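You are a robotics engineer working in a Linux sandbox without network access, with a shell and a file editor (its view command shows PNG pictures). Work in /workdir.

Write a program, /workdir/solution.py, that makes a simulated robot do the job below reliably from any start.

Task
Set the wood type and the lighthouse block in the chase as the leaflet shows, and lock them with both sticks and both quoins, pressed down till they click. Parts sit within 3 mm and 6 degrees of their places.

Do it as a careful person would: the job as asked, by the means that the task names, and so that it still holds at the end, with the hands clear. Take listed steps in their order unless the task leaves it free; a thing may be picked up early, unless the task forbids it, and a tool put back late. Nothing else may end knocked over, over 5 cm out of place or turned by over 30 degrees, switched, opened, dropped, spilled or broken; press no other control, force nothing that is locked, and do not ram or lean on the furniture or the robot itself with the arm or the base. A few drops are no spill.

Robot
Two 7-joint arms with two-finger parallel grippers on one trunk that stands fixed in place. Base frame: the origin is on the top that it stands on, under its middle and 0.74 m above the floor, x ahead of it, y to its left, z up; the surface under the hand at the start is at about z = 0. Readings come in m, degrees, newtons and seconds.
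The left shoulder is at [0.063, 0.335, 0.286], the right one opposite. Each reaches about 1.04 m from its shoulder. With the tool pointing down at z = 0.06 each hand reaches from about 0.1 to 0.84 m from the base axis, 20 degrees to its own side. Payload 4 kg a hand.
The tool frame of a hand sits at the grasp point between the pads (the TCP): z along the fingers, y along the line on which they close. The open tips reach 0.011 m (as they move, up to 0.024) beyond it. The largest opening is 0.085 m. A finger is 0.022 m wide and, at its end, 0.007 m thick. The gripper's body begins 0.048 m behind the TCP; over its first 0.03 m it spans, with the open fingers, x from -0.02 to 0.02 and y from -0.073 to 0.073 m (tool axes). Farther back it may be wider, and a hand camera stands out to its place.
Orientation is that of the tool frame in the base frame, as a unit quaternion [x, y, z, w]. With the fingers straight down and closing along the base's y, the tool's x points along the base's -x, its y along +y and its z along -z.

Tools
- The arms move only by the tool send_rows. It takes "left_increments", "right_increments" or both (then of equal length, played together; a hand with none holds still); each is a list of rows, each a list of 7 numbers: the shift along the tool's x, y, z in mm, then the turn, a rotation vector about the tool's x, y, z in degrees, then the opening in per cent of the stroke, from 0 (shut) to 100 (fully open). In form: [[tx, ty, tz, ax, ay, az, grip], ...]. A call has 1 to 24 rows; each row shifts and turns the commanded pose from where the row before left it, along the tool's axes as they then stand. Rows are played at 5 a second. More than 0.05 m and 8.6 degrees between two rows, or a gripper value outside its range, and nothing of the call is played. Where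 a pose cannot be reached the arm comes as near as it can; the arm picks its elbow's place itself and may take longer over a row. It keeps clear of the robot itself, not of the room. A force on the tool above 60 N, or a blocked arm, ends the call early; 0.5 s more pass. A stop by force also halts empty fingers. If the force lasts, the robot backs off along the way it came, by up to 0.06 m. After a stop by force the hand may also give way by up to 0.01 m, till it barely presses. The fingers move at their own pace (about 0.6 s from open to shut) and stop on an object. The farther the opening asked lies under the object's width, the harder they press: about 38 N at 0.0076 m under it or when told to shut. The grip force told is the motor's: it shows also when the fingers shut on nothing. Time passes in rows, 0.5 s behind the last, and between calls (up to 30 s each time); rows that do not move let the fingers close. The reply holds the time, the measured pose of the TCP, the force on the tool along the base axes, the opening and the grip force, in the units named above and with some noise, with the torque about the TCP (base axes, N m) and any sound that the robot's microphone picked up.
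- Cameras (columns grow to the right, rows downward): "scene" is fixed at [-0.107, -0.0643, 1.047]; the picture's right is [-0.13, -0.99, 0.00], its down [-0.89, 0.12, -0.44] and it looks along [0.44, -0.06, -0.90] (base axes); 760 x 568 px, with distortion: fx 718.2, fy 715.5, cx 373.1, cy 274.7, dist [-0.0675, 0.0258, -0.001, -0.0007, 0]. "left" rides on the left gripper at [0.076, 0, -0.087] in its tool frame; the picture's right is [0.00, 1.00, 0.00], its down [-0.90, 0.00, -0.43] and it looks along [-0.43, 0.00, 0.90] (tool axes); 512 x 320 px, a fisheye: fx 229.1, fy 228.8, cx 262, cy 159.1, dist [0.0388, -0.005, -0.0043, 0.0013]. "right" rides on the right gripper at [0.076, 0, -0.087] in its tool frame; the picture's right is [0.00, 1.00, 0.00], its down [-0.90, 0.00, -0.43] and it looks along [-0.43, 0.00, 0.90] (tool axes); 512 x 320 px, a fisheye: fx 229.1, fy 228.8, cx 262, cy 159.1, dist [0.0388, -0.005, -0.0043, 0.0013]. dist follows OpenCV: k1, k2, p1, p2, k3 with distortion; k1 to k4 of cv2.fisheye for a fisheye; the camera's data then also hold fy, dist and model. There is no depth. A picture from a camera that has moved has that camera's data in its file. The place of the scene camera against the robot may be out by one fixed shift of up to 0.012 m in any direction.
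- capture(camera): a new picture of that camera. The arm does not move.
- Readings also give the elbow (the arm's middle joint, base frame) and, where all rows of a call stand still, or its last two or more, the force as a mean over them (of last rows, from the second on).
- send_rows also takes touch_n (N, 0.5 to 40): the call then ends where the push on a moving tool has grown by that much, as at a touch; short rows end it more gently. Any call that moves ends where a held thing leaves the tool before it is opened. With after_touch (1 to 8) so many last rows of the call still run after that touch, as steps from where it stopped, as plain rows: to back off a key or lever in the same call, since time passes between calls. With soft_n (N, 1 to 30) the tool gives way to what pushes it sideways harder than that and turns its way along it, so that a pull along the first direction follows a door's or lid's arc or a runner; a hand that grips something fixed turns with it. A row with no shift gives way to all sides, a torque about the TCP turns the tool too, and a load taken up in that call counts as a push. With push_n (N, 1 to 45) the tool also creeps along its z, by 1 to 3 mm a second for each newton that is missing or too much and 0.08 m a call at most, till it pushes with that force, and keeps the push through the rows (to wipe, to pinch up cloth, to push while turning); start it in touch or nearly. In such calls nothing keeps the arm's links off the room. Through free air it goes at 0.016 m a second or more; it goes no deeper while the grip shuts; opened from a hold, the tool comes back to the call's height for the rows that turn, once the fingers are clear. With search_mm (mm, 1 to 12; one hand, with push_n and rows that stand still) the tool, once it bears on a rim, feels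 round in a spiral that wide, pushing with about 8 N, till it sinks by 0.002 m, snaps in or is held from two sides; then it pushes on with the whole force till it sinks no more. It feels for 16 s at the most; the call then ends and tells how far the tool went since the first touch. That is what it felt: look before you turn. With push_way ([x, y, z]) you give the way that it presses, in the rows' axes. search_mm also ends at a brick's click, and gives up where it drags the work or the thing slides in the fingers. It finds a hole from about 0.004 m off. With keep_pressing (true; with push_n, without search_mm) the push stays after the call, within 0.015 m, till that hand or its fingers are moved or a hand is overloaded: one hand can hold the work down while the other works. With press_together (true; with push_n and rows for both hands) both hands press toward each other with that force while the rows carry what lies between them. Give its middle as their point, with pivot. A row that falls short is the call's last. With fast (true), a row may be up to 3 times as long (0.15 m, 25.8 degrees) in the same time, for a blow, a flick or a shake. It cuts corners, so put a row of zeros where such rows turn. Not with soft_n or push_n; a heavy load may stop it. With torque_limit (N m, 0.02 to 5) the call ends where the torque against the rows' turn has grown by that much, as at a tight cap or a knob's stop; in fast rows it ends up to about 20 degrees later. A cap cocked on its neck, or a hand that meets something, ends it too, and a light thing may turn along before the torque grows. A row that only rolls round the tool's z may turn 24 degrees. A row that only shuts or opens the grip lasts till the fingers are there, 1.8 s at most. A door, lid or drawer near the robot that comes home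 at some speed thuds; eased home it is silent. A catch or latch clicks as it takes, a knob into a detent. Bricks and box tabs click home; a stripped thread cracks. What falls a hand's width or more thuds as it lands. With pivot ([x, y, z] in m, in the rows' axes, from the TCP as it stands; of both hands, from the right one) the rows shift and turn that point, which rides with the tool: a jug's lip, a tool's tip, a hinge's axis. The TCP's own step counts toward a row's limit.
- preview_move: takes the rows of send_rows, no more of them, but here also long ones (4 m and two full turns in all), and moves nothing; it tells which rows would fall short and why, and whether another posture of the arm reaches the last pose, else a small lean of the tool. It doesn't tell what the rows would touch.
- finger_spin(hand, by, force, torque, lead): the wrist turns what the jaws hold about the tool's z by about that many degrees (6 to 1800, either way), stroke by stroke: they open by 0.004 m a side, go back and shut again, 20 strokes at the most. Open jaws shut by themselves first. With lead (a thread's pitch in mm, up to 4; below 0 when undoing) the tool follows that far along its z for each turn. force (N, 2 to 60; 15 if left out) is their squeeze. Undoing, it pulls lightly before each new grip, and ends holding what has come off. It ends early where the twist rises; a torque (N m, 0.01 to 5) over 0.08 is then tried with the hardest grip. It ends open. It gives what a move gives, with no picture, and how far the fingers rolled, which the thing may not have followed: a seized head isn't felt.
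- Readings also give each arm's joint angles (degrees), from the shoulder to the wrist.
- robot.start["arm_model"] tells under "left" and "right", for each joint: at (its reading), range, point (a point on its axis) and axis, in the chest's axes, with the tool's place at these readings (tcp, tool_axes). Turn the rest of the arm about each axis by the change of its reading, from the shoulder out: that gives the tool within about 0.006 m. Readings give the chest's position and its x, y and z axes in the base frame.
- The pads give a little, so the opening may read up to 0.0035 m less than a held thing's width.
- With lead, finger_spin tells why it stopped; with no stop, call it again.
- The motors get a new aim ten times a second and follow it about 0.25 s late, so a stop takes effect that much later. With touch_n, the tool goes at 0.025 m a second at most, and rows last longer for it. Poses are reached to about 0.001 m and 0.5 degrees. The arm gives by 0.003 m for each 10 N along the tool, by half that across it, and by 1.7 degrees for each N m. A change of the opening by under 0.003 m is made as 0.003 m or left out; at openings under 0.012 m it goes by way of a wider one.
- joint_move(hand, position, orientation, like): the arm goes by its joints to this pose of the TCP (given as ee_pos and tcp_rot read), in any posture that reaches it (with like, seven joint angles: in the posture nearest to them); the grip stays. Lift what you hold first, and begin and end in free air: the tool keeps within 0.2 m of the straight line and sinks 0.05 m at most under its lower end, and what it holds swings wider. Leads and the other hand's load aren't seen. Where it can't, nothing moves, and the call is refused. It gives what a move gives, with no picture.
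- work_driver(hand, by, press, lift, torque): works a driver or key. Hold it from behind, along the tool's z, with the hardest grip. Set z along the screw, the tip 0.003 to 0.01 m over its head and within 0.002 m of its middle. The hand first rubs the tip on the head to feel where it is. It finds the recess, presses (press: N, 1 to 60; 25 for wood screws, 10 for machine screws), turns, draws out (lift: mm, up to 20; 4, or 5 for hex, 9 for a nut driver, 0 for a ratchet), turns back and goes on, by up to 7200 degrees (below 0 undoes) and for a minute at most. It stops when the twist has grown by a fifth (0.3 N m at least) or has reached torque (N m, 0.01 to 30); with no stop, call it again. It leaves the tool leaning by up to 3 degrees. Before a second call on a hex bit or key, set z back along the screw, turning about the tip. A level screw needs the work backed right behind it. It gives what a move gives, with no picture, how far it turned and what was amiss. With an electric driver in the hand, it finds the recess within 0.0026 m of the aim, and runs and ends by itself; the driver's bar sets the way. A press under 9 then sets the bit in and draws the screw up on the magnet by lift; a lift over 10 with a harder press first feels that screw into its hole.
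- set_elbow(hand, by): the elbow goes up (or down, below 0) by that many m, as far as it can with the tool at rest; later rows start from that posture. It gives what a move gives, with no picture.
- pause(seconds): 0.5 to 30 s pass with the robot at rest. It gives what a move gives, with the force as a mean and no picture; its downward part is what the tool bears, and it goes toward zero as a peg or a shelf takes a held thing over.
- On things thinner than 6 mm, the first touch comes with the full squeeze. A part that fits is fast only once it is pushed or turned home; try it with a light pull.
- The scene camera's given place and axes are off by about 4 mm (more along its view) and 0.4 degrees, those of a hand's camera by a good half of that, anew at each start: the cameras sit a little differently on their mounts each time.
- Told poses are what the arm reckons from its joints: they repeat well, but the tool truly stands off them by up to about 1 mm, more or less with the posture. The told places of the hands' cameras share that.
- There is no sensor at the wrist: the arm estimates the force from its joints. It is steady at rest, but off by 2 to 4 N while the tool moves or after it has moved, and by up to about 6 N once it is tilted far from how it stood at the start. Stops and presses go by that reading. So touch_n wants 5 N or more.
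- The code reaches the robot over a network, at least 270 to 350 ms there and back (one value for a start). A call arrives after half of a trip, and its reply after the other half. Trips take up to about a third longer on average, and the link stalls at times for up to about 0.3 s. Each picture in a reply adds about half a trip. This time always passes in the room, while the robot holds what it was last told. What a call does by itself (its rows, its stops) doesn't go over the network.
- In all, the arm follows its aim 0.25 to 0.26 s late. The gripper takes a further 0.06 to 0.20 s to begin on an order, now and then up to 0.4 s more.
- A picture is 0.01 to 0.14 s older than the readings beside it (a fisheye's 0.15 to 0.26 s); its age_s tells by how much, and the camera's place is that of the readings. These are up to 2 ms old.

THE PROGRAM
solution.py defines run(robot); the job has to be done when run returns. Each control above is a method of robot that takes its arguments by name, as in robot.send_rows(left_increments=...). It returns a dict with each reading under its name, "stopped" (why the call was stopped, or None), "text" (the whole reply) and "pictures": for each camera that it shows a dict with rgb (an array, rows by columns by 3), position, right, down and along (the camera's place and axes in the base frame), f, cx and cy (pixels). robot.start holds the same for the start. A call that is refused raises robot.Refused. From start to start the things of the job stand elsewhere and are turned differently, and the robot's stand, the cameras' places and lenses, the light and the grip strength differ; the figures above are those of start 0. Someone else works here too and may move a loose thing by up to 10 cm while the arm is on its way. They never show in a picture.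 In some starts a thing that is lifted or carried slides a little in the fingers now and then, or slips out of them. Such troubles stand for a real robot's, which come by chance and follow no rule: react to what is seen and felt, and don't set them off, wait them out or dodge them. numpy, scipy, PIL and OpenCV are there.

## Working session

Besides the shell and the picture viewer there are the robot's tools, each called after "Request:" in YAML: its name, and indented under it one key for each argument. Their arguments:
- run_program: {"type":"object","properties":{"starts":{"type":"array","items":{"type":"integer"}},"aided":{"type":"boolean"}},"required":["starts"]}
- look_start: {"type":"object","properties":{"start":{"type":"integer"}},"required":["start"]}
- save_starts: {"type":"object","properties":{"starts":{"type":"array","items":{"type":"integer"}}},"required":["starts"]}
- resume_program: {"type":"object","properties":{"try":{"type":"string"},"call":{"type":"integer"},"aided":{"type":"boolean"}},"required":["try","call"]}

Start 0 reads:
t: 0.0
left_ee_pos: [0.5435, -0.0014, 0.2863]
left_tcp_rot: [0.0, 1.0, 0.0, 0.0]
left_wrist_force: [0.0, 0.0, 0.0]
left_torque: [0.0, 0.0, 0.0]
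left_grip_width: 0.0851
left_finger_force: 0.1
left_joint angles: [32.4, 40.4, -4.5, 51.7, 2.9, 87.9, 144.1]
left_elbow: [0.2931, 0.189, 0.6071]
right_ee_pos: [0.3996, -0.369, 0.2896]
right_tcp_rot: [0.001, 1.0, 0.0, 0.001]
right_wrist_force: [0.0, 0.0, 0.0]
right_torque: [0.0, 0.0, 0.0]
right_grip_width: 0.0851
right_finger_force: 0.2
right_joint angles: [110.6, -40.3, 76.4, 104.9, 39.1, 87.1, 139.4]
right_elbow: [0.1641, -0.5771, 0.6109]
chest position: [0.0, -0.0, 0.2858]
chest axes: [[1.0, -0.0002, 0.0], [0.0002, 1.0, 0.0], [0.0, 0.0, 1.0]]
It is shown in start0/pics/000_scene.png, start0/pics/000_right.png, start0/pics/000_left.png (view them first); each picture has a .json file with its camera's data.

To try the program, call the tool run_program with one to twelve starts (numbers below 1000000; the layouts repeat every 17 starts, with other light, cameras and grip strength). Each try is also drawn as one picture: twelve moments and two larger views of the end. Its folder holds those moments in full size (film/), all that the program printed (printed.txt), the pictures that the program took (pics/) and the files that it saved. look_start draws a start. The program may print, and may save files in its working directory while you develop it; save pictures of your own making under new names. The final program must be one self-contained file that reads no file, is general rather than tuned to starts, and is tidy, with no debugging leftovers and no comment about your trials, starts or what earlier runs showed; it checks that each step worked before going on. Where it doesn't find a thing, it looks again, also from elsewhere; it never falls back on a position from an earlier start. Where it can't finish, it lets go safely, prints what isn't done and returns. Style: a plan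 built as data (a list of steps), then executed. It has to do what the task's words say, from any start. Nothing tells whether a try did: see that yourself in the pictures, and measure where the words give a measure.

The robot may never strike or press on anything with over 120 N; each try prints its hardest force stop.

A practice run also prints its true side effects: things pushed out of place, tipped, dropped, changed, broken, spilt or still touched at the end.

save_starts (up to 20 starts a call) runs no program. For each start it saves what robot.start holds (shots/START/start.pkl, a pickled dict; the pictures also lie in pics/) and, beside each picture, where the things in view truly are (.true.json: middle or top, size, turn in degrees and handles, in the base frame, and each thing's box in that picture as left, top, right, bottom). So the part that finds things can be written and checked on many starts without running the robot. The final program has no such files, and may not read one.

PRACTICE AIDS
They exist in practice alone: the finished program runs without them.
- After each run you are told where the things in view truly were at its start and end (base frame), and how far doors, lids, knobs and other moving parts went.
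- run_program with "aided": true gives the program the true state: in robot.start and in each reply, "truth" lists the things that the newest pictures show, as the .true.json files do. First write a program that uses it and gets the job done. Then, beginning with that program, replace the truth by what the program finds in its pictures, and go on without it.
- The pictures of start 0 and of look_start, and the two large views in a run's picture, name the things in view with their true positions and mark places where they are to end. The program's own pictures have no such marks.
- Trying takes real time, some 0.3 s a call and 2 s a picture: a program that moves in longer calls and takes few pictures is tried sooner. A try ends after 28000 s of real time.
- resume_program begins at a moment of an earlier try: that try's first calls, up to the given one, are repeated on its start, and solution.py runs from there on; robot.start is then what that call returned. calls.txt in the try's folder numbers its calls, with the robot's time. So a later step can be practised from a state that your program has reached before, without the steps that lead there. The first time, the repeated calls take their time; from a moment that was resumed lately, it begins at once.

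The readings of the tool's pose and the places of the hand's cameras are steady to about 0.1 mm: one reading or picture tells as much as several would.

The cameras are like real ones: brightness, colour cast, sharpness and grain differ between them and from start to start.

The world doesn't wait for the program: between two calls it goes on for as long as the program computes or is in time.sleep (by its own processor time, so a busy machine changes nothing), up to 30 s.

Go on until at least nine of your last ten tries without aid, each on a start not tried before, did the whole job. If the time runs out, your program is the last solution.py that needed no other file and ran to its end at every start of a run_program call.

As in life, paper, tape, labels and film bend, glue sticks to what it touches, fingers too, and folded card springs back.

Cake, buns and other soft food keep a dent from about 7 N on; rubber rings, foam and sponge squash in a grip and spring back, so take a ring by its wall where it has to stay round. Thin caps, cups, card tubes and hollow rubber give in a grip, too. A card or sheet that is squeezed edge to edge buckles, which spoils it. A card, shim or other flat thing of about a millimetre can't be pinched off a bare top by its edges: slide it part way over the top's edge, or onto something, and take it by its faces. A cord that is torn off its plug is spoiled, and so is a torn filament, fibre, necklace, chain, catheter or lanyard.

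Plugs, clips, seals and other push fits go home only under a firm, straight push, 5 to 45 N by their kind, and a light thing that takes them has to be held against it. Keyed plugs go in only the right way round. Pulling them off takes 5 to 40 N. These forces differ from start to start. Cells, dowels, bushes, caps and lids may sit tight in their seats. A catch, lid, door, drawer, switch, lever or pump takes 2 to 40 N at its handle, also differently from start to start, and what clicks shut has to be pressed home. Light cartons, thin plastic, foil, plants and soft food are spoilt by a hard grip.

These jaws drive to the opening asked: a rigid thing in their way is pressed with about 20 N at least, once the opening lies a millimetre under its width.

```bash
cd /workdir; ls -laR . | head -50; cat start0/pics/*.json; nproc; free -g; python3 -c "import cv2, scipy, numpy, sys; print(cv2.__version__, scipy.__version__, numpy.__version__, sys.version)"
```

```text
.:
total 16
drwxr-xr-x  4 agent agent 4096 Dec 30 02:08 .
drwxr-xr-x 22 root  root  4096 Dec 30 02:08 ..
drwxr-xr-x  2 agent agent 4096 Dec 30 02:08 pics
drwxr-xr-x  3 agent agent 4096 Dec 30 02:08 start0

./pics:
total 8
drwxr-xr-x 2 agent agent 4096 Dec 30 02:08 .
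drwxr-xr-x 4 agent agent 4096 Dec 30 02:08 ..

./start0:
total 12
drwxr-xr-x 3 agent agent 4096 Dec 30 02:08 .
drwxr-xr-x 4 agent agent 4096 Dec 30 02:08 ..
drwxr-xr-x 2 agent agent 4096 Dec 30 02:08 pics

./start0/pics:
total 1116
drwxr-xr-x 2 agent agent   4096 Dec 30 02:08 .
drwxr-xr-x 3 agent agent   4096 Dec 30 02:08 ..
-rw-r--r-- 1 agent agent    274 Jan  1  1970 000_left.json
-rw-r--r-- 1 agent agent 276052 Jan  1  1970 000_left.png
-rw-r--r-- 1 agent agent    272 Jan  1  1970 000_right.json
-rw-r--r-- 1 agent agent 245685 Jan  1  1970 000_right.png
-rw-r--r-- 1 agent agent    277 Jan  1  1970 000_scene.json
-rw-r--r-- 1 agent agent 594882 Jan  1  1970 000_scene.png
{"position": [0.4668, -0.0013, 0.3728], "right": [0.0017, 1.0, -0.0011], "down": [0.9017, -0.0011, 0.4322], "along": [0.4323, -0.0017, -0.9017], "f": 229.1, "cx": 262.0, "cy": 159.1, "fy": 228.8, "dist": [0.0388, -0.005, -0.0043, 0.0013], "model": "fisheye", "age_s": 0.196}{"position": [0.3234, -0.3693, 0.3772], "right": [0.0026, 1.0, -0.0009], "down": [0.9011, -0.0018, 0.4336], "along": [0.4336, -0.002, -0.9011], "f": 229.1, "cx": 262.0, "cy": 159.1, "fy": 228.8, "dist": [0.0388, -0.005, -0.0043, 0.0013], "model": "fisheye", "age_s": 0.21}{"position": [-0.107, -0.0643, 1.047], "right": [-0.1313, -0.9913, 0.0], "down": [-0.8907, 0.118, -0.4391], "along": [0.4353, -0.0577, -0.8984], "f": 718.2, "cx": 373.1, "cy": 274.7, "fy": 715.5, "dist": [-0.0675, 0.0258, -0.001, -0.0007, 0], "model": "radial", "age_s": 0.038}2
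               total        used        free      shared  buff/cache   available
Mem:               3           0           3           0           0           3
Swap:              0           0           0
4.12.0 1.16.1 2.3.5 3.13.15 (main, Aug  5 2026, 12:25:43) [GCC 15.3.0]
```

View /workdir/start0/pics/000_scene.png

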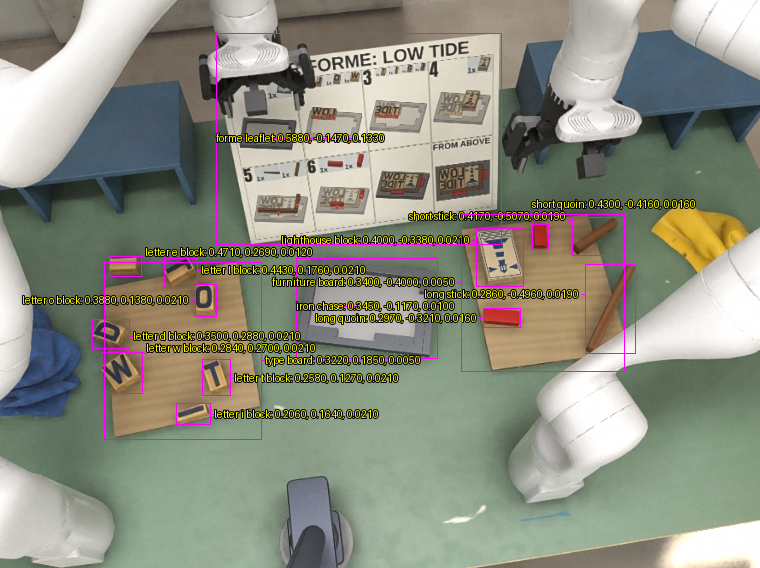

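View /workdir/start0/pics/000_right.png

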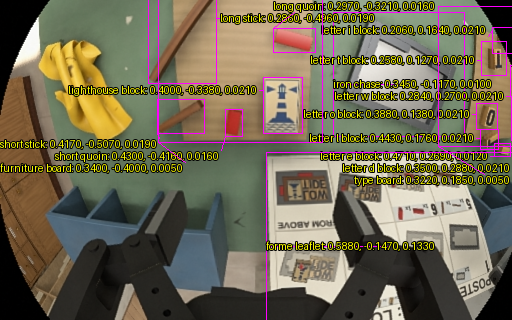

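View /workdir/start0/pics/000_left.png

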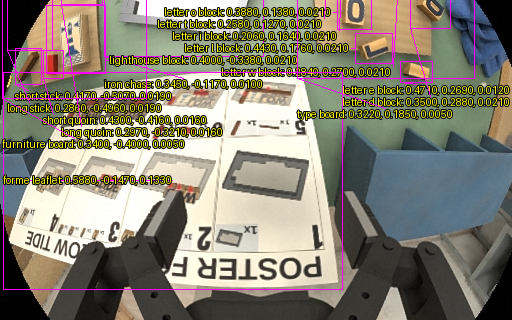

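Request:
save_starts:
  starts: [0,1,2,3,4,5,6,7,8,9,10,11,12,13,14,15,16]

```text
shots/0: start.pkl, pics/000_scene.true.json, pics/000_right.true.json, pics/000_left.true.json
shots/1: start.pkl, pics/000_scene.true.json, pics/000_right.true.json, pics/000_left.true.json
shots/2: start.pkl, pics/000_scene.true.json, pics/000_right.true.json, pics/000_left.true.json
shots/3: start.pkl, pics/000_scene.true.json, pics/000_right.true.json, pics/000_left.true.json
shots/4: start.pkl, pics/000_scene.true.json, pics/000_right.true.json, pics/000_left.true.json
shots/5: start.pkl, pics/000_scene.true.json, pics/000_right.true.json, pics/000_left.true.json
shots/6: start.pkl, pics/000_scene.true.json, pics/000_right.true.json, pics/000_left.true.json
shots/7: start.pkl, pics/000_scene.true.json, pics/000_right.true.json, pics/000_left.true.json
shots/8: start.pkl, pics/000_scene.true.json, pics/000_right.true.json, pics/000_left.true.json
shots/9: start.pkl, pics/000_scene.true.json, pics/000_right.true.json, pics/000_left.true.json
shots/10: start.pkl, pics/000_scene.true.json, pics/000_right.true.json, pics/000_left.true.json
shots/11: start.pkl, pics/000_scene.true.json, pics/000_right.true.json, pics/000_left.true.json
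shots/12: start.pkl, pics/000_scene.true.json, pics/000_right.true.json, pics/000_left.true.json
shots/13: start.pkl, pics/000_scene.true.json, pics/000_right.true.json, pics/000_left.true.json
shots/14: start.pkl, pics/000_scene.true.json, pics/000_right.true.json, pics/000_left.true.json
shots/15: start.pkl, pics/000_scene.true.json, pics/000_right.true.json, pics/000_left.true.json
shots/16: start.pkl, pics/000_scene.true.json, pics/000_right.true.json, pics/000_left.true.json
```

```bash
cd /workdir; ls -R shots/0 pics | head -40; cat shots/0/pics/000_scene.true.json; python3 -c "
import pickle,pprint
d=pickle.load(open('shots/0/start.pkl','rb'))
for k,v in d.items():
    if k=='pictures':
        for c,p in v.items(): print(c,{a:(b if a!='rgb' else b.shape) for a,b in p.items()})
    else: print(k, v)
"
```

```text
pics:

shots/0:
pics
start.pkl

shots/0/pics:
000_left.json
000_left.png
000_left.true.json
000_right.json
000_right.png
000_right.true.json
000_scene.json
000_scene.png
000_scene.true.json
{"time_s": 0.0, "things": [{"name": "iron chase", "centre": [0.345, -0.117, 0.01], "size": [0.206, 0.143, 0.02], "yaw": -105.0, "tilt": 0, "foot_top_z": [0.0, 0.02], "box": [296, 258, 437, 358]}, {"name": "letter w block", "centre": [0.284, 0.27, 0.021], "size": [0.041, 0.044, 0.023], "yaw": -59.0, "tilt": 0, "foot_top_z": [0.009, 0.032], "box": [101, 352, 142, 393]}, {"name": "letter o block", "centre": [0.388, 0.138, 0.021], "size": [0.03, 0.044, 0.023], "yaw": -91.0, "tilt": 0, "foot_top_z": [0.009, 0.032], "box": [195, 284, 216, 316]}, {"name": "letter l block", "centre": [0.443, 0.176, 0.021], "size": [0.023, 0.044, 0.023], "yaw": 26.0, "tilt": 0, "foot_top_z": [0.009, 0.032], "box": [164, 258, 197, 287]}, {"name": "letter e block", "centre": [0.471, 0.269, 0.012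], "size": [0.025, 0.044, 0.023], "yaw": 67.0, "tilt": 90, "foot_top_z": [0.0, 0.025], "box": [109, 256, 141, 276]}, {"name": "letter d block", "centre": [0.35, 0.288, 0.021], "size": [0.028, 0.044, 0.023], "yaw": 153.0, "tilt": 0, "foot_top_z": [0.009, 0.032], "box": [92, 319, 129, 348]}, {"name": "letter i block", "centre": [0.206, 0.164, 0.021], "size": [0.014, 0.044, 0.023], "yaw": -169.0, "tilt": 0, "foot_top_z": [0.009, 0.032], "box": [176, 403, 210, 424]}, {"name": "letter t block", "centre": [0.258, 0.127, 0.021], "size": [0.026, 0.044, 0.023], "yaw": -75.0, "tilt": 0, "foot_top_z": [0.009, 0.032], "box": [202, 359, 230, 395]}, {"name": "lighthouse block", "centre": [0.4, -0.338, 0.021], "size": [0.056, 0.088, 0.023], "yaw": 90.0, "tilt": 0, "foot_top_z": [0.009, 0.032], "box": [476, 228, 523, 286]}, {"name": "short stick", "centre": [0.417, -0.507, 0.019], "size": [0.088, 0.014, 0.019], "yaw": 118.0, "tilt": 0, "foot_top_z": [0.009, 0.028], "box": [572, 217, 619, 255]}, {"name": "long stick", "centre": [0.286, -0.496, 0.019], "size": [0.165, 0.014, 0.019], "yaw": -38.0, "tilt": 0, "foot_top_z": [0.009, 0.028], "box": [585, 264, 635, 353]}, {"name": "short quoin", "centre": [0.43, -0.416, 0.016], "size": [0.014, 0.04, 0.022], "yaw": -101.0, "tilt": 90, "foot_top_z": [0.009, 0.023], "box": [532, 224, 548, 249]}, {"name": "long quoin", "centre": [0.297, -0.321, 0.016], "size": [0.056, 0.014, 0.022], "yaw": -104.0, "tilt": 90, "foot_top_z": [0.009, 0.023], "box": [483, 308, 520, 327]}, {"name": "forme leaflet", "centre": [0.588, -0.147, 0.133], "size": [0.42, 0.193, 0.265], "yaw": -89.0, "tilt": 0, "foot_top_z": [0.0, 0.265], "box": [216, 33, 501, 244]}, {"name": "furniture board", "centre": [0.34, -0.4, 0.005], "size": [0.22, 0.25, 0.009], "yaw": -90.0, "tilt": 0,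 "foot_top_z": [0.0, 0.009], "box": [461, 214, 624, 371]}, {"name": "type board", "centre": [0.322, 0.185, 0.005], "size": [0.22, 0.25, 0.009], "yaw": -85.0, "tilt": 0, "foot_top_z": [0.0, 0.009], "box": [104, 262, 261, 439]}]}stopped None
text t: 0.0
left_ee_pos: [0.5435, -0.0014, 0.2863]
left_tcp_rot: [0.0, 1.0, 0.0, 0.0]
left_wrist_force: [0.0, 0.0, 0.0]
left_torque: [0.0, 0.0, 0.0]
left_grip_width: 0.0851
left_finger_force: 0.1
left_joint angles: [32.4, 40.4, -4.5, 51.7, 2.9, 87.9, 144.1]
left_elbow: [0.2931, 0.189, 0.6071]
right_ee_pos: [0.3996, -0.369, 0.2896]
right_tcp_rot: [0.001, 1.0, 0.0, 0.001]
right_wrist_force: [0.0, 0.0, 0.0]
right_torque: [0.0, 0.0, 0.0]
right_grip_width: 0.0851
right_finger_force: 0.2
right_joint angles: [110.6, -40.3, 76.4, 104.9, 39.1, 87.1, 139.4]
right_elbow: [0.1641, -0.5771, 0.6109]
chest position: [0.0, -0.0, 0.2858]
chest axes: [[1.0, -0.0002, 0.0], [0.0002, 1.0, 0.0], [0.0, 0.0, 1.0]]
t 0.0
left_ee_pos [0.5435, -0.0014, 0.2863]
left_tcp_rot [0.0, 1.0, 0.0, 0.0]
left_wrist_force [0.0, 0.0, 0.0]
left_torque [0.0, 0.0, 0.0]
left_grip_width 0.0851
left_finger_force 0.1
left_joint angles [32.4, 40.4, -4.5, 51.7, 2.9, 87.9, 144.1]
left_elbow [0.2931, 0.189, 0.6071]
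right_ee_pos [0.3996, -0.369, 0.2896]
right_tcp_rot [0.001, 1.0, 0.0, 0.001]
right_wrist_force [0.0, 0.0, 0.0]
right_torque [0.0, 0.0, 0.0]
right_grip_width 0.0851
right_finger_force 0.2
right_joint angles [110.6, -40.3, 76.4, 104.9, 39.1, 87.1, 139.4]
right_elbow [0.1641, -0.5771, 0.6109]
chest position [0.0, -0.0, 0.2858]
chest axes [[1.0, -0.0002, 0.0], [0.0002, 1.0, 0.0], [0.0, 0.0, 1.0]]
scene {'position': array([-0.107 , -0.0643,  1.047 ]), 'right': array([-0.1313, -0.9913,  0.    ]), 'down': array([-0.8907,  0.118 , -0.4391]), 'along': array([ 0.4353, -0.0577, -0.8984]), 'f': 718.2, 'cx': 373.1, 'cy': 274.7, 'fy': 715.5, 'dist': array([-0.0675,  0.0258, -0.001 , -0.0007,  0.    ]), 'model': 'radial', 'age_s': 0.038, 'rgb': (568, 760, 3)}
right {'position': array([ 0.3234, -0.3693,  0.3772]), 'right': array([ 2.6e-03,  1.0e+00, -9.0e-04]), 'down': array([ 0.9011, -0.0018,  0.4336]), 'along': array([ 0.4336, -0.002 , -0.9011]), 'f': 229.1, 'cx': 262.0, 'cy': 159.1, 'fy': 228.8, 'dist': array([ 0.0388, -0.005 , -0.0043,  0.0013]), 'model': 'fisheye', 'age_s': 0.21, 'rgb': (320, 512, 3)}
left {'position': array([ 0.4668, -0.0013,  0.3728]), 'right': array([ 0.0017,  1.    , -0.0011]), 'down': array([ 0.9017, -0.0011,  0.4322]), 'along': array([ 0.4323, -0.0017, -0.9017]), 'f': 229.1, 'cx': 262.0, 'cy': 159.1, 'fy': 228.8, 'dist': array([ 0.0388, -0.005 , -0.0043,  0.0013]), 'model': 'fisheye', 'age_s': 0.196, 'rgb': (320, 512, 3)}
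arm_model {'left': {'at': [32.39, 40.4, -4.49, 51.72, 2.93, 87.92, 144.11], 'range': [[-175.0, 175.0], [-126.0, 126.0], [-175.0, 175.0], [2.0, 145.0], [-175.0, 175.0], [-117.0, 117.0], [-175.0, 175.0]], 'point': [[0.06, 0.33, -0.1283], [0.0629, 0.3345, 0.0], [0.1814, 0.2669, 0.1603], [0.2928, 0.1887, 0.3208], [0.4578, 0.0613, 0.3137], [0.5434, -0.0009, 0.31], [0.5435, -0.0011, 0.1425]], 'axis': [[0.0, 0.0, -1.0], [0.5357, 0.8444, 0.0], [0.5473, -0.3472, 0.7616], [0.5844, 0.8099, -0.0508], [0.8093, -0.5863, -0.0354], [0.5867, 0.8098, 0.0003], [0.0008, -0.0003, -1.0]], 'slides': [False, False, False, False, False, False, False], 'tcp': [0.5436, -0.0012, 0.0005], 'tool_axes': [[-1.0, 0.0005, -0.0008], [0.0005, 1.0, -0.0003], [0.0008, -0.0003, -1.0]]}, 'right': {'at': [110.58, -40.34, 76.39, 104.94, 39.12, 87.09, 139.41], 'range': [[-175.0, 175.0], [-126.0, 126.0], [-175.0, 175.0], [2.0, 145.0], [-175.0, 175.0], [-117.0, 117.0], [-175.0, 175.0]], 'point': [[0.06, -0.33, -0.1283], [0.065, -0.3281, 0.0], [0.1189, -0.4534, 0.1604], [0.1637, -0.577, 0.3248], [0.3189, -0.4379, 0.3185], [0.3993, -0.369, 0.3133], [0.3995, -0.3689, 0.1458]], 'axis': [[0.0, 0.0, 1.0], [-0.9362, -0.3515, 0.0], [-0.2276, 0.606, -0.7622], [-0.4808, 0.6108, 0.6291], [-0.7595, -0.6486, 0.0493], [-0.6495, 0.7604, -0.0014], [-0.002, 0.0001, 1.0]], 'slides': [False, False, False, False, False, False, False], 'tcp': [0.3998, -0.3689, 0.0038], 'tool_axes': [[-1.0, 0.0016, -0.002], [0.0016, 1.0, -0.0001], [0.002, -0.0001, -1.0]]}}
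```

```bash
cd /workdir; mkdir -p v; python3 -c "
import cv2, numpy as np
ims=[cv2.imread(f'shots/{i}/pics/000_scene.png') for i in range(17)]
print([i.shape for i in ims])
im=cv2.resize(ims[0],None,fx=2,fy=2,interpolation=cv2.INTER_CUBIC); cv2.imwrite('v/s0.png',im)
ims=[cv2.resize(i,(760,568)) for i in ims]
for k in range(0,16,4):
    cv2.imwrite(f'v/m{k}.png',np.vstack([np.hstack(ims[k+1:k+3]),np.hstack(ims[k+3:k+5])]))
"
```

```text
[(568, 760, 3), (568, 760, 3), (568, 760, 3), (568, 760, 3), (568, 760, 3), (568, 760, 3), (568, 760, 3), (568, 760, 3), (568, 760, 3), (568, 760, 3), (568, 760, 3), (568, 760, 3), (568, 760, 3), (568, 760, 3), (568, 760, 3), (568, 760, 3), (568, 760, 3)]
```

View /workdir/v/s0.png

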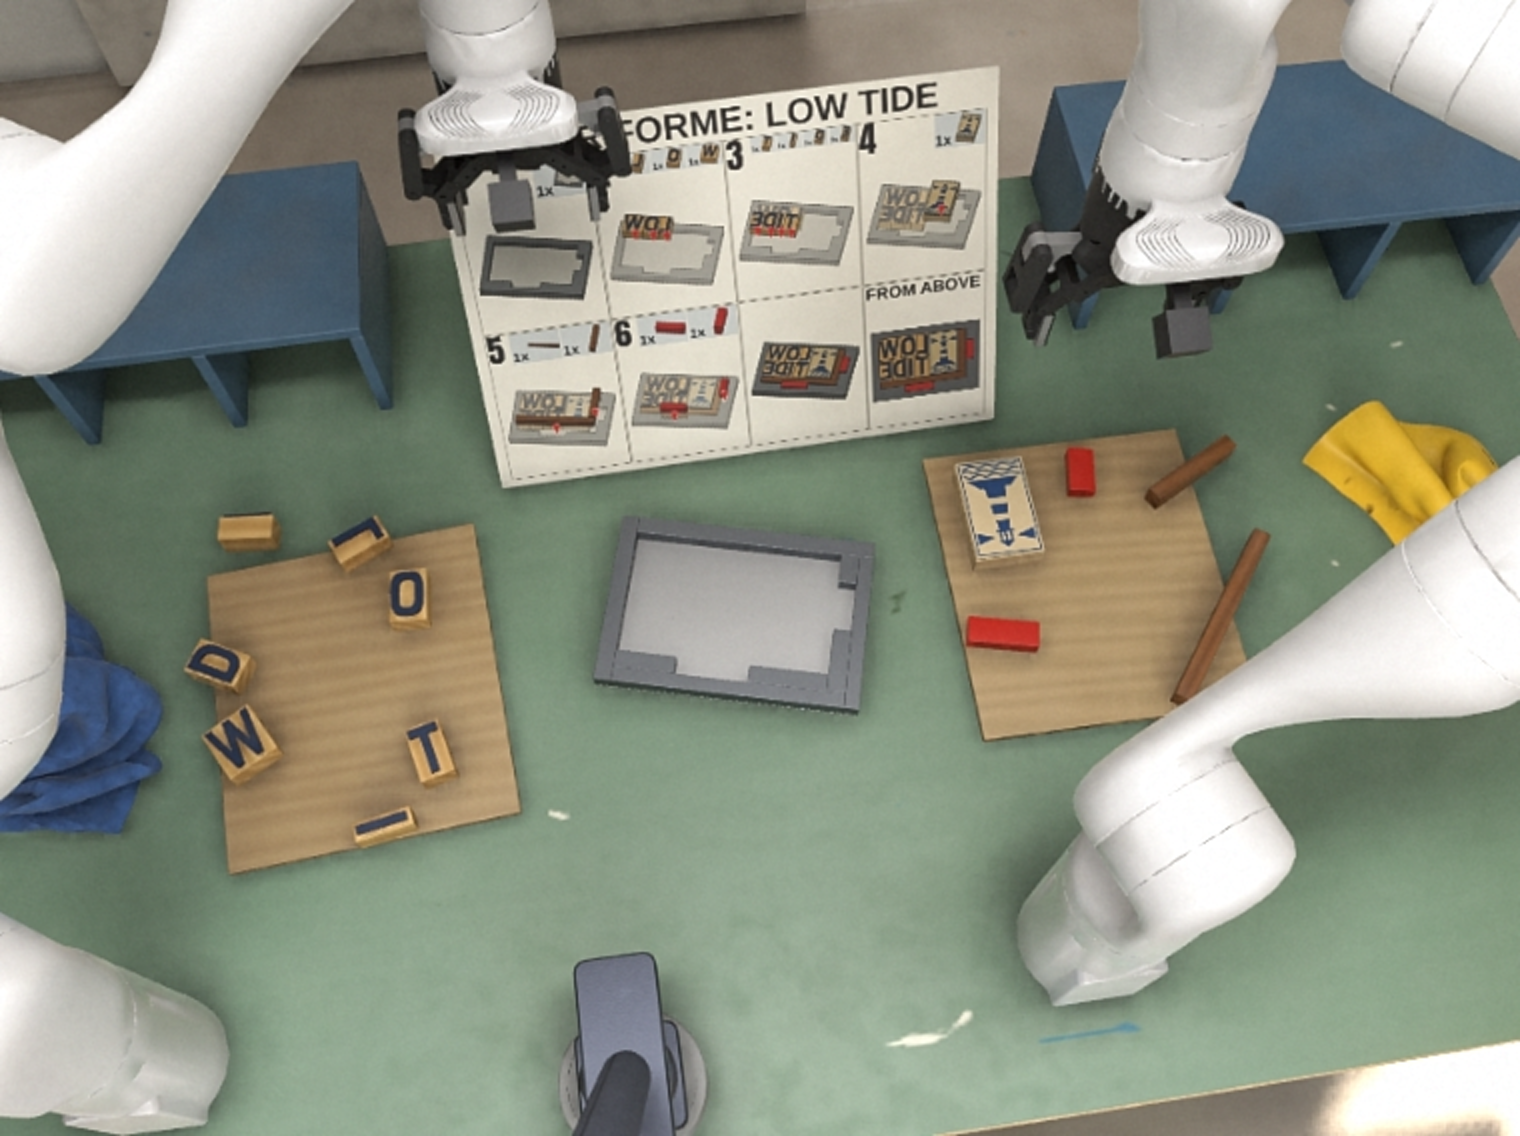

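View /workdir/v/m0.png

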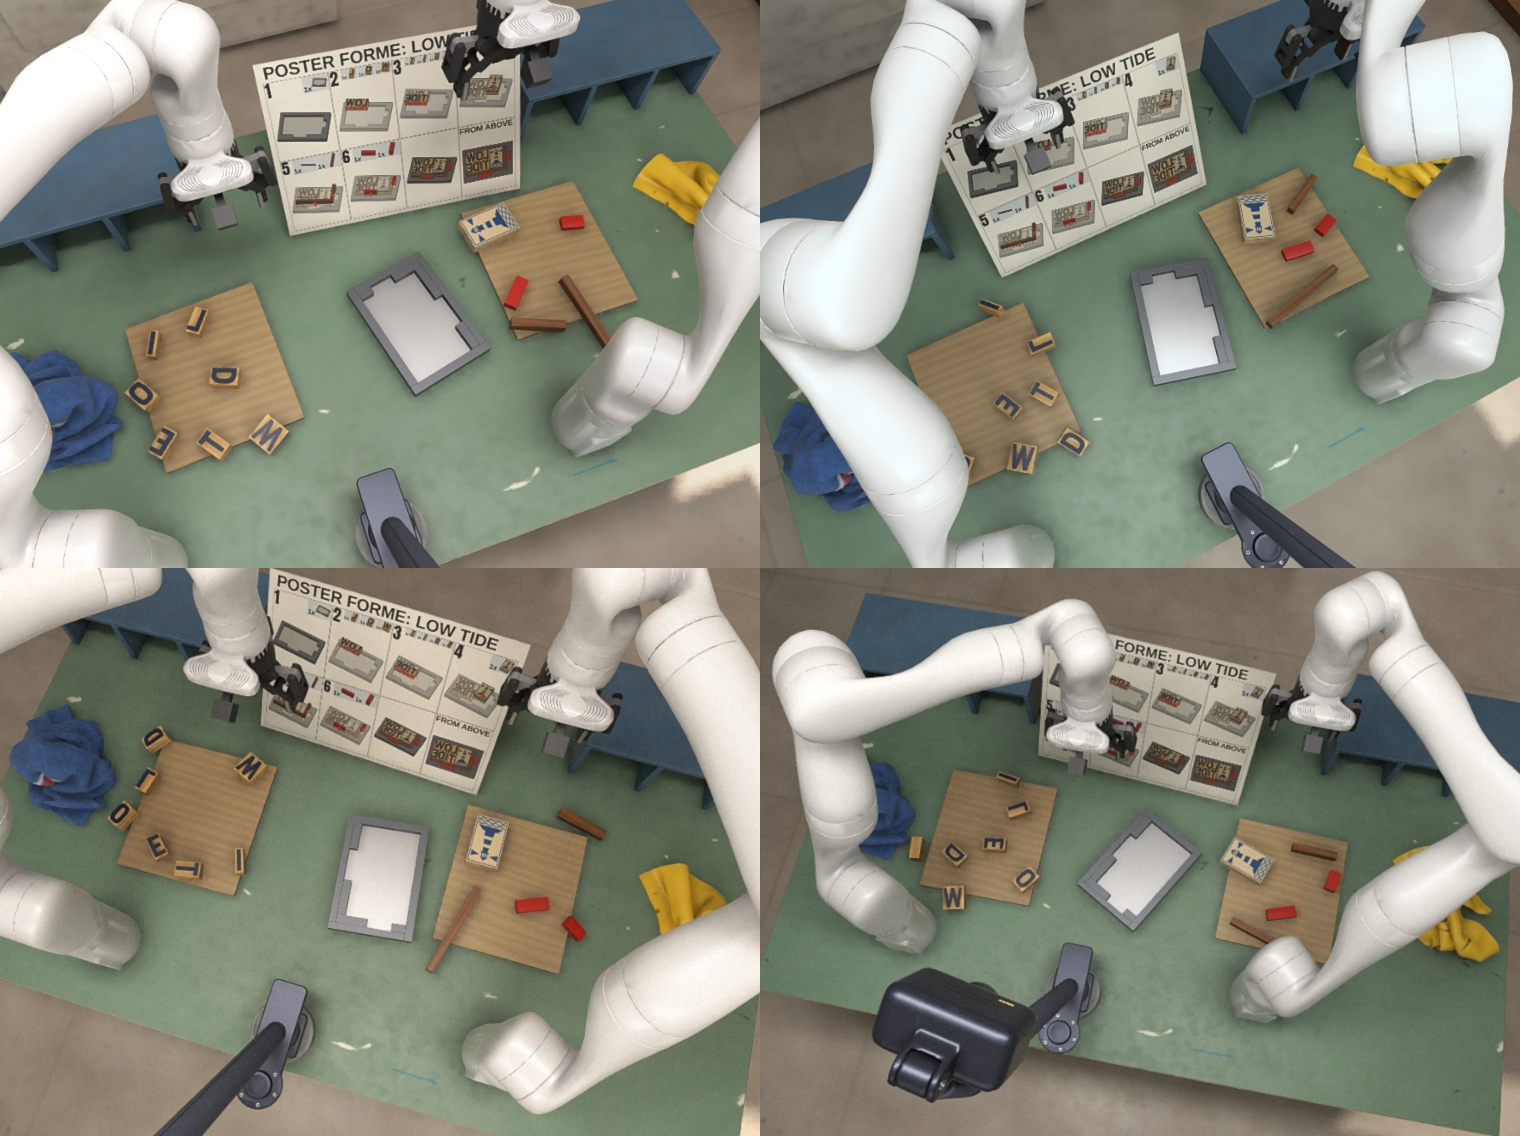

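View /workdir/v/m4.png

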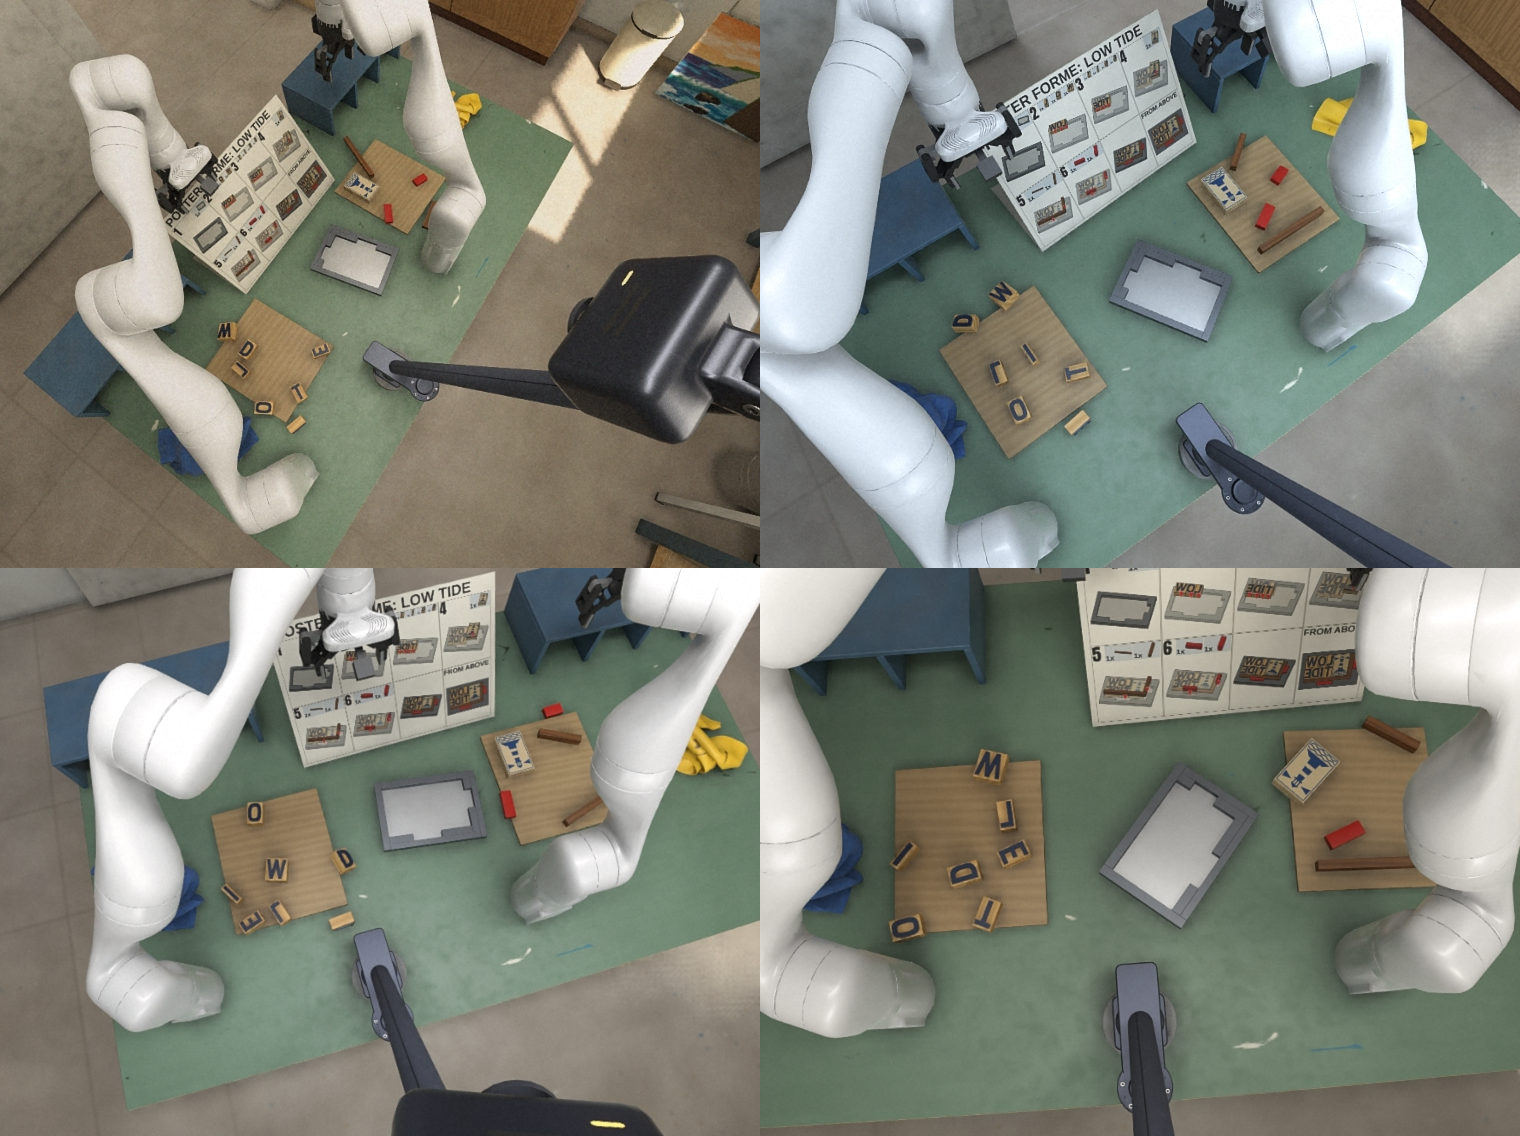

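View /workdir/v/m8.png

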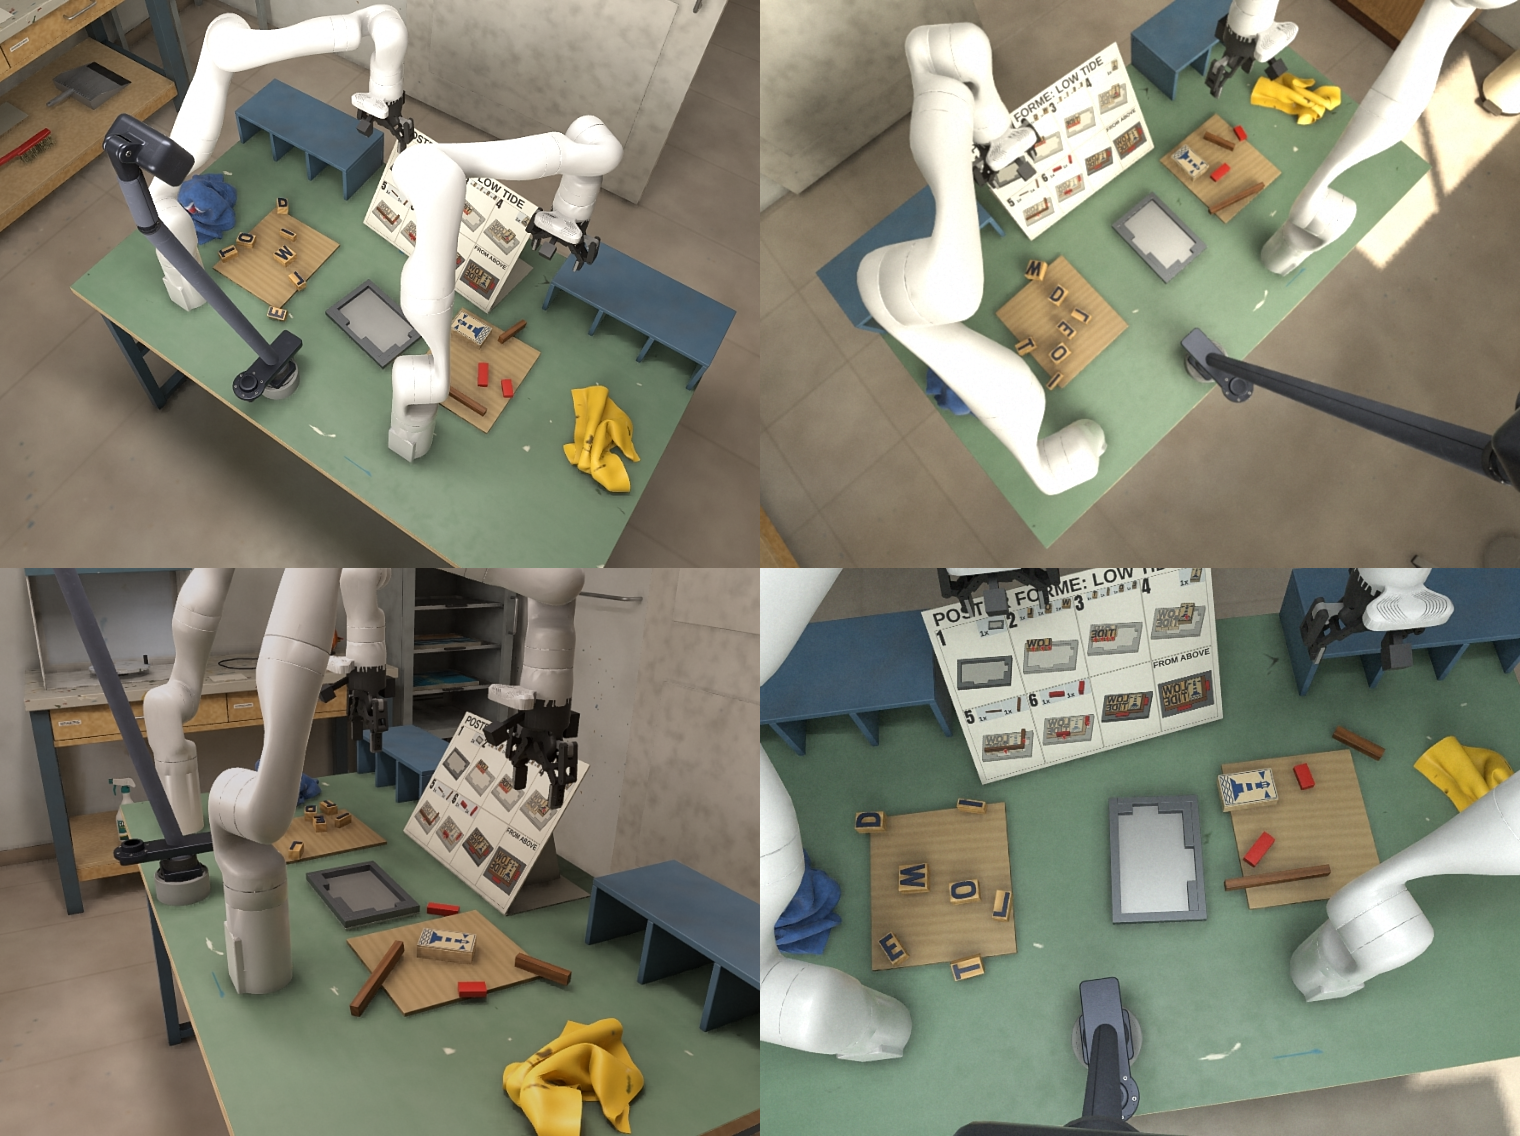

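View /workdir/v/m12.png

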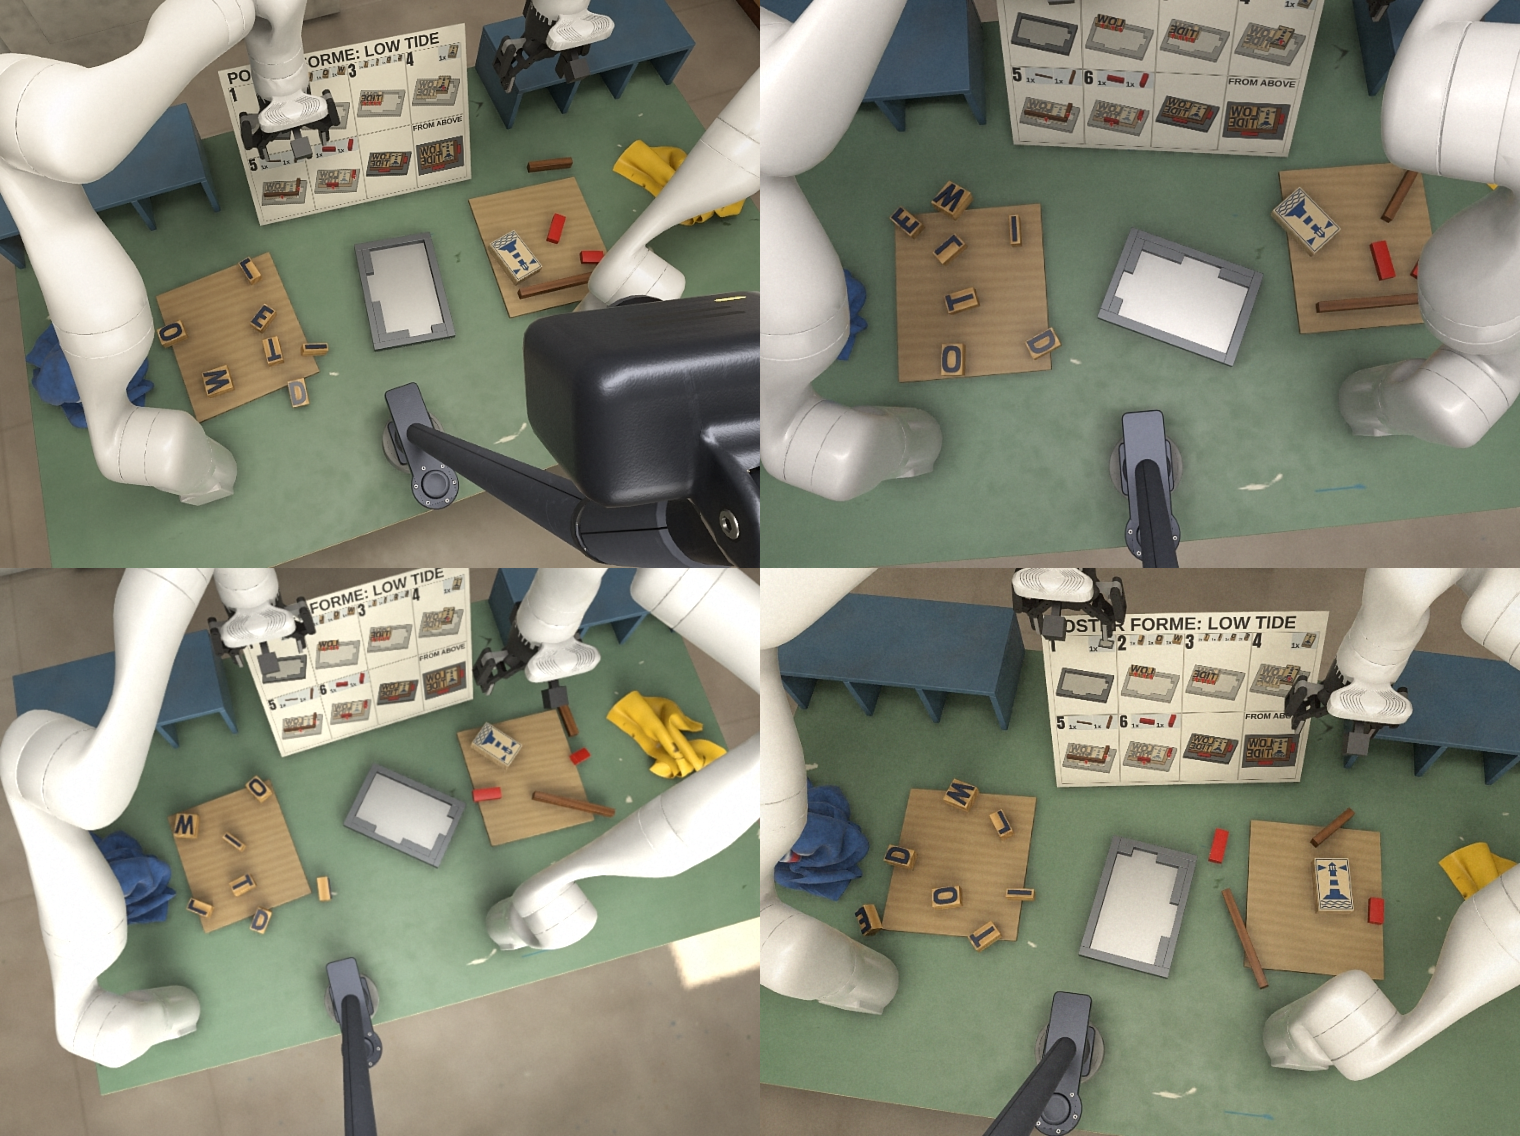

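```bash
cd /workdir; cat > truth.py <<'E'
import json,pickle
def things(s):
    d={}
    for c in ['scene','left','right']:
        for t in json.load(open(f'/workdir/shots/{s}/pics/000_{c}.true.json'))['things']:
            d.setdefault(t['name'],t)
    return d
def start(s): return pickle.load(open(f'/workdir/shots/{s}/start.pkl','rb'))
E
python3 -c "
from truth import *
for s in range(17):
    d=things(s); st=start(s)
    print('==',s, 'L',st['left_ee_pos'],st['left_tcp_rot'],'R',st['right_ee_pos'],st['right_tcp_rot'], 'cam',st['pictures']['scene']['position'])
    for n,t in d.items():
        if t['tilt'] or n in('iron chase','forme leaflet') or 'board' in n or t['foot_top_z'][0]<0.008: print('  ',n,t['centre'],t['size'],t['yaw'],t['tilt'],t['foot_top_z'], [k for k in t if k not in('name','centre','size','yaw','tilt','foot_top_z','box')] or '')
    print(len(d))
"
```

```text
== 0 L [0.5435, -0.0014, 0.2863] [0.0, 1.0, 0.0, 0.0] R [0.3996, -0.369, 0.2896] [0.001, 1.0, 0.0, 0.001] cam [-0.107  -0.0643  1.047 ]
   iron chase [0.345, -0.117, 0.01] [0.206, 0.143, 0.02] -105.0 0 [0.0, 0.02] 
   letter e block [0.471, 0.269, 0.012] [0.025, 0.044, 0.023] 67.0 90 [0.0, 0.025] 
   short quoin [0.43, -0.416, 0.016] [0.014, 0.04, 0.022] -101.0 90 [0.009, 0.023] 
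   long quoin [0.297, -0.321, 0.016] [0.056, 0.014, 0.022] -104.0 90 [0.009, 0.023] 
   forme leaflet [0.588, -0.147, 0.133] [0.42, 0.193, 0.265] -89.0 0 [0.0, 0.265] 
   furniture board [0.34, -0.4, 0.005] [0.22, 0.25, 0.009] -90.0 0 [0.0, 0.009] 
   type board [0.322, 0.185, 0.005] [0.22, 0.25, 0.009] -85.0 0 [0.0, 0.009] 
16
== 1 L [0.4521, 0.085, 0.2425] [0.0, 1.0, 0.0, 0.001] R [0.4569, -0.2943, 0.3483] [0.0, 1.0, 0.0, 0.0] cam [-0.0717  0.0537  1.0165]
   iron chase [0.296, -0.147, 0.01] [0.206, 0.143, 0.02] 14.0 0 [0.0, 0.02] 
   letter w block [0.191, 0.127, 0.019] [0.041, 0.044, 0.023] 35.0 18 [0.0, 0.039] 
   long stick [0.205, -0.414, 0.018] [0.165, 0.014, 0.019] 10.0 6 [0.0, 0.035] 
   short quoin [0.381, -0.465, 0.016] [0.014, 0.04, 0.022] 166.0 90 [0.009, 0.023] 
   long quoin [0.289, -0.318, 0.016] [0.056, 0.014, 0.022] 135.0 90 [0.009, 0.023] 
   type board [0.317, 0.188, 0.005] [0.22, 0.25, 0.009] -85.0 0 [0.0, 0.009] 
   forme leaflet [0.596, -0.212, 0.133] [0.42, 0.193, 0.265] -95.0 0 [0.0, 0.265] 
   furniture board [0.34, -0.4, 0.005] [0.22, 0.25, 0.009] -90.0 0 [0.0, 0.009] 
16
== 2 L [0.538, 0.0754, 0.3066] [0.001, 1.0, 0.0, 0.0] R [0.491, -0.3661, 0.313] [-0.001, 1.0, 0.0, 0.001] cam [0.0702 0.1278 1.0442]
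   iron chase [0.292, -0.065, 0.01] [0.206, 0.143, 0.02] -15.0 0 [0.0, 0.02] 
   letter d block [0.186, 0.189, 0.019] [0.028, 0.044, 0.023] 121.0 17 [0.0, 0.037] 
   letter i block [0.456, 0.224, 0.018] [0.014, 0.044, 0.023] -53.0 19 [0.0, 0.036] 
   short quoin [0.336, -0.387, 0.016] [0.014, 0.04, 0.022] 22.0 90 [0.009, 0.023] 
   long quoin [0.313, -0.314, 0.016] [0.056, 0.014, 0.022] 82.0 90 [0.009, 0.023] 
   forme leaflet [0.604, -0.022, 0.133] [0.42, 0.193, 0.265] -89.0 0 [0.0, 0.265] 
   furniture board [0.34, -0.3, 0.005] [0.22, 0.25, 0.009] -90.0 0 [0.0, 0.009] Traceback (most recent call last):
  File "<string>", line 7, in <module>
    if t['tilt'] or n in('iron chase','forme leaflet') or 'board' in n or t['foot_top_z'][0]<0.008: print('  ',n,t['centre'],t['size'],t['yaw'],t['tilt'],t['foot_top_z'], [k for k in t if k not in('name','centre','size','yaw','tilt','foot_top_z','box')] or '')
       ~^^^^^^^^
KeyError: 'tilt'
```

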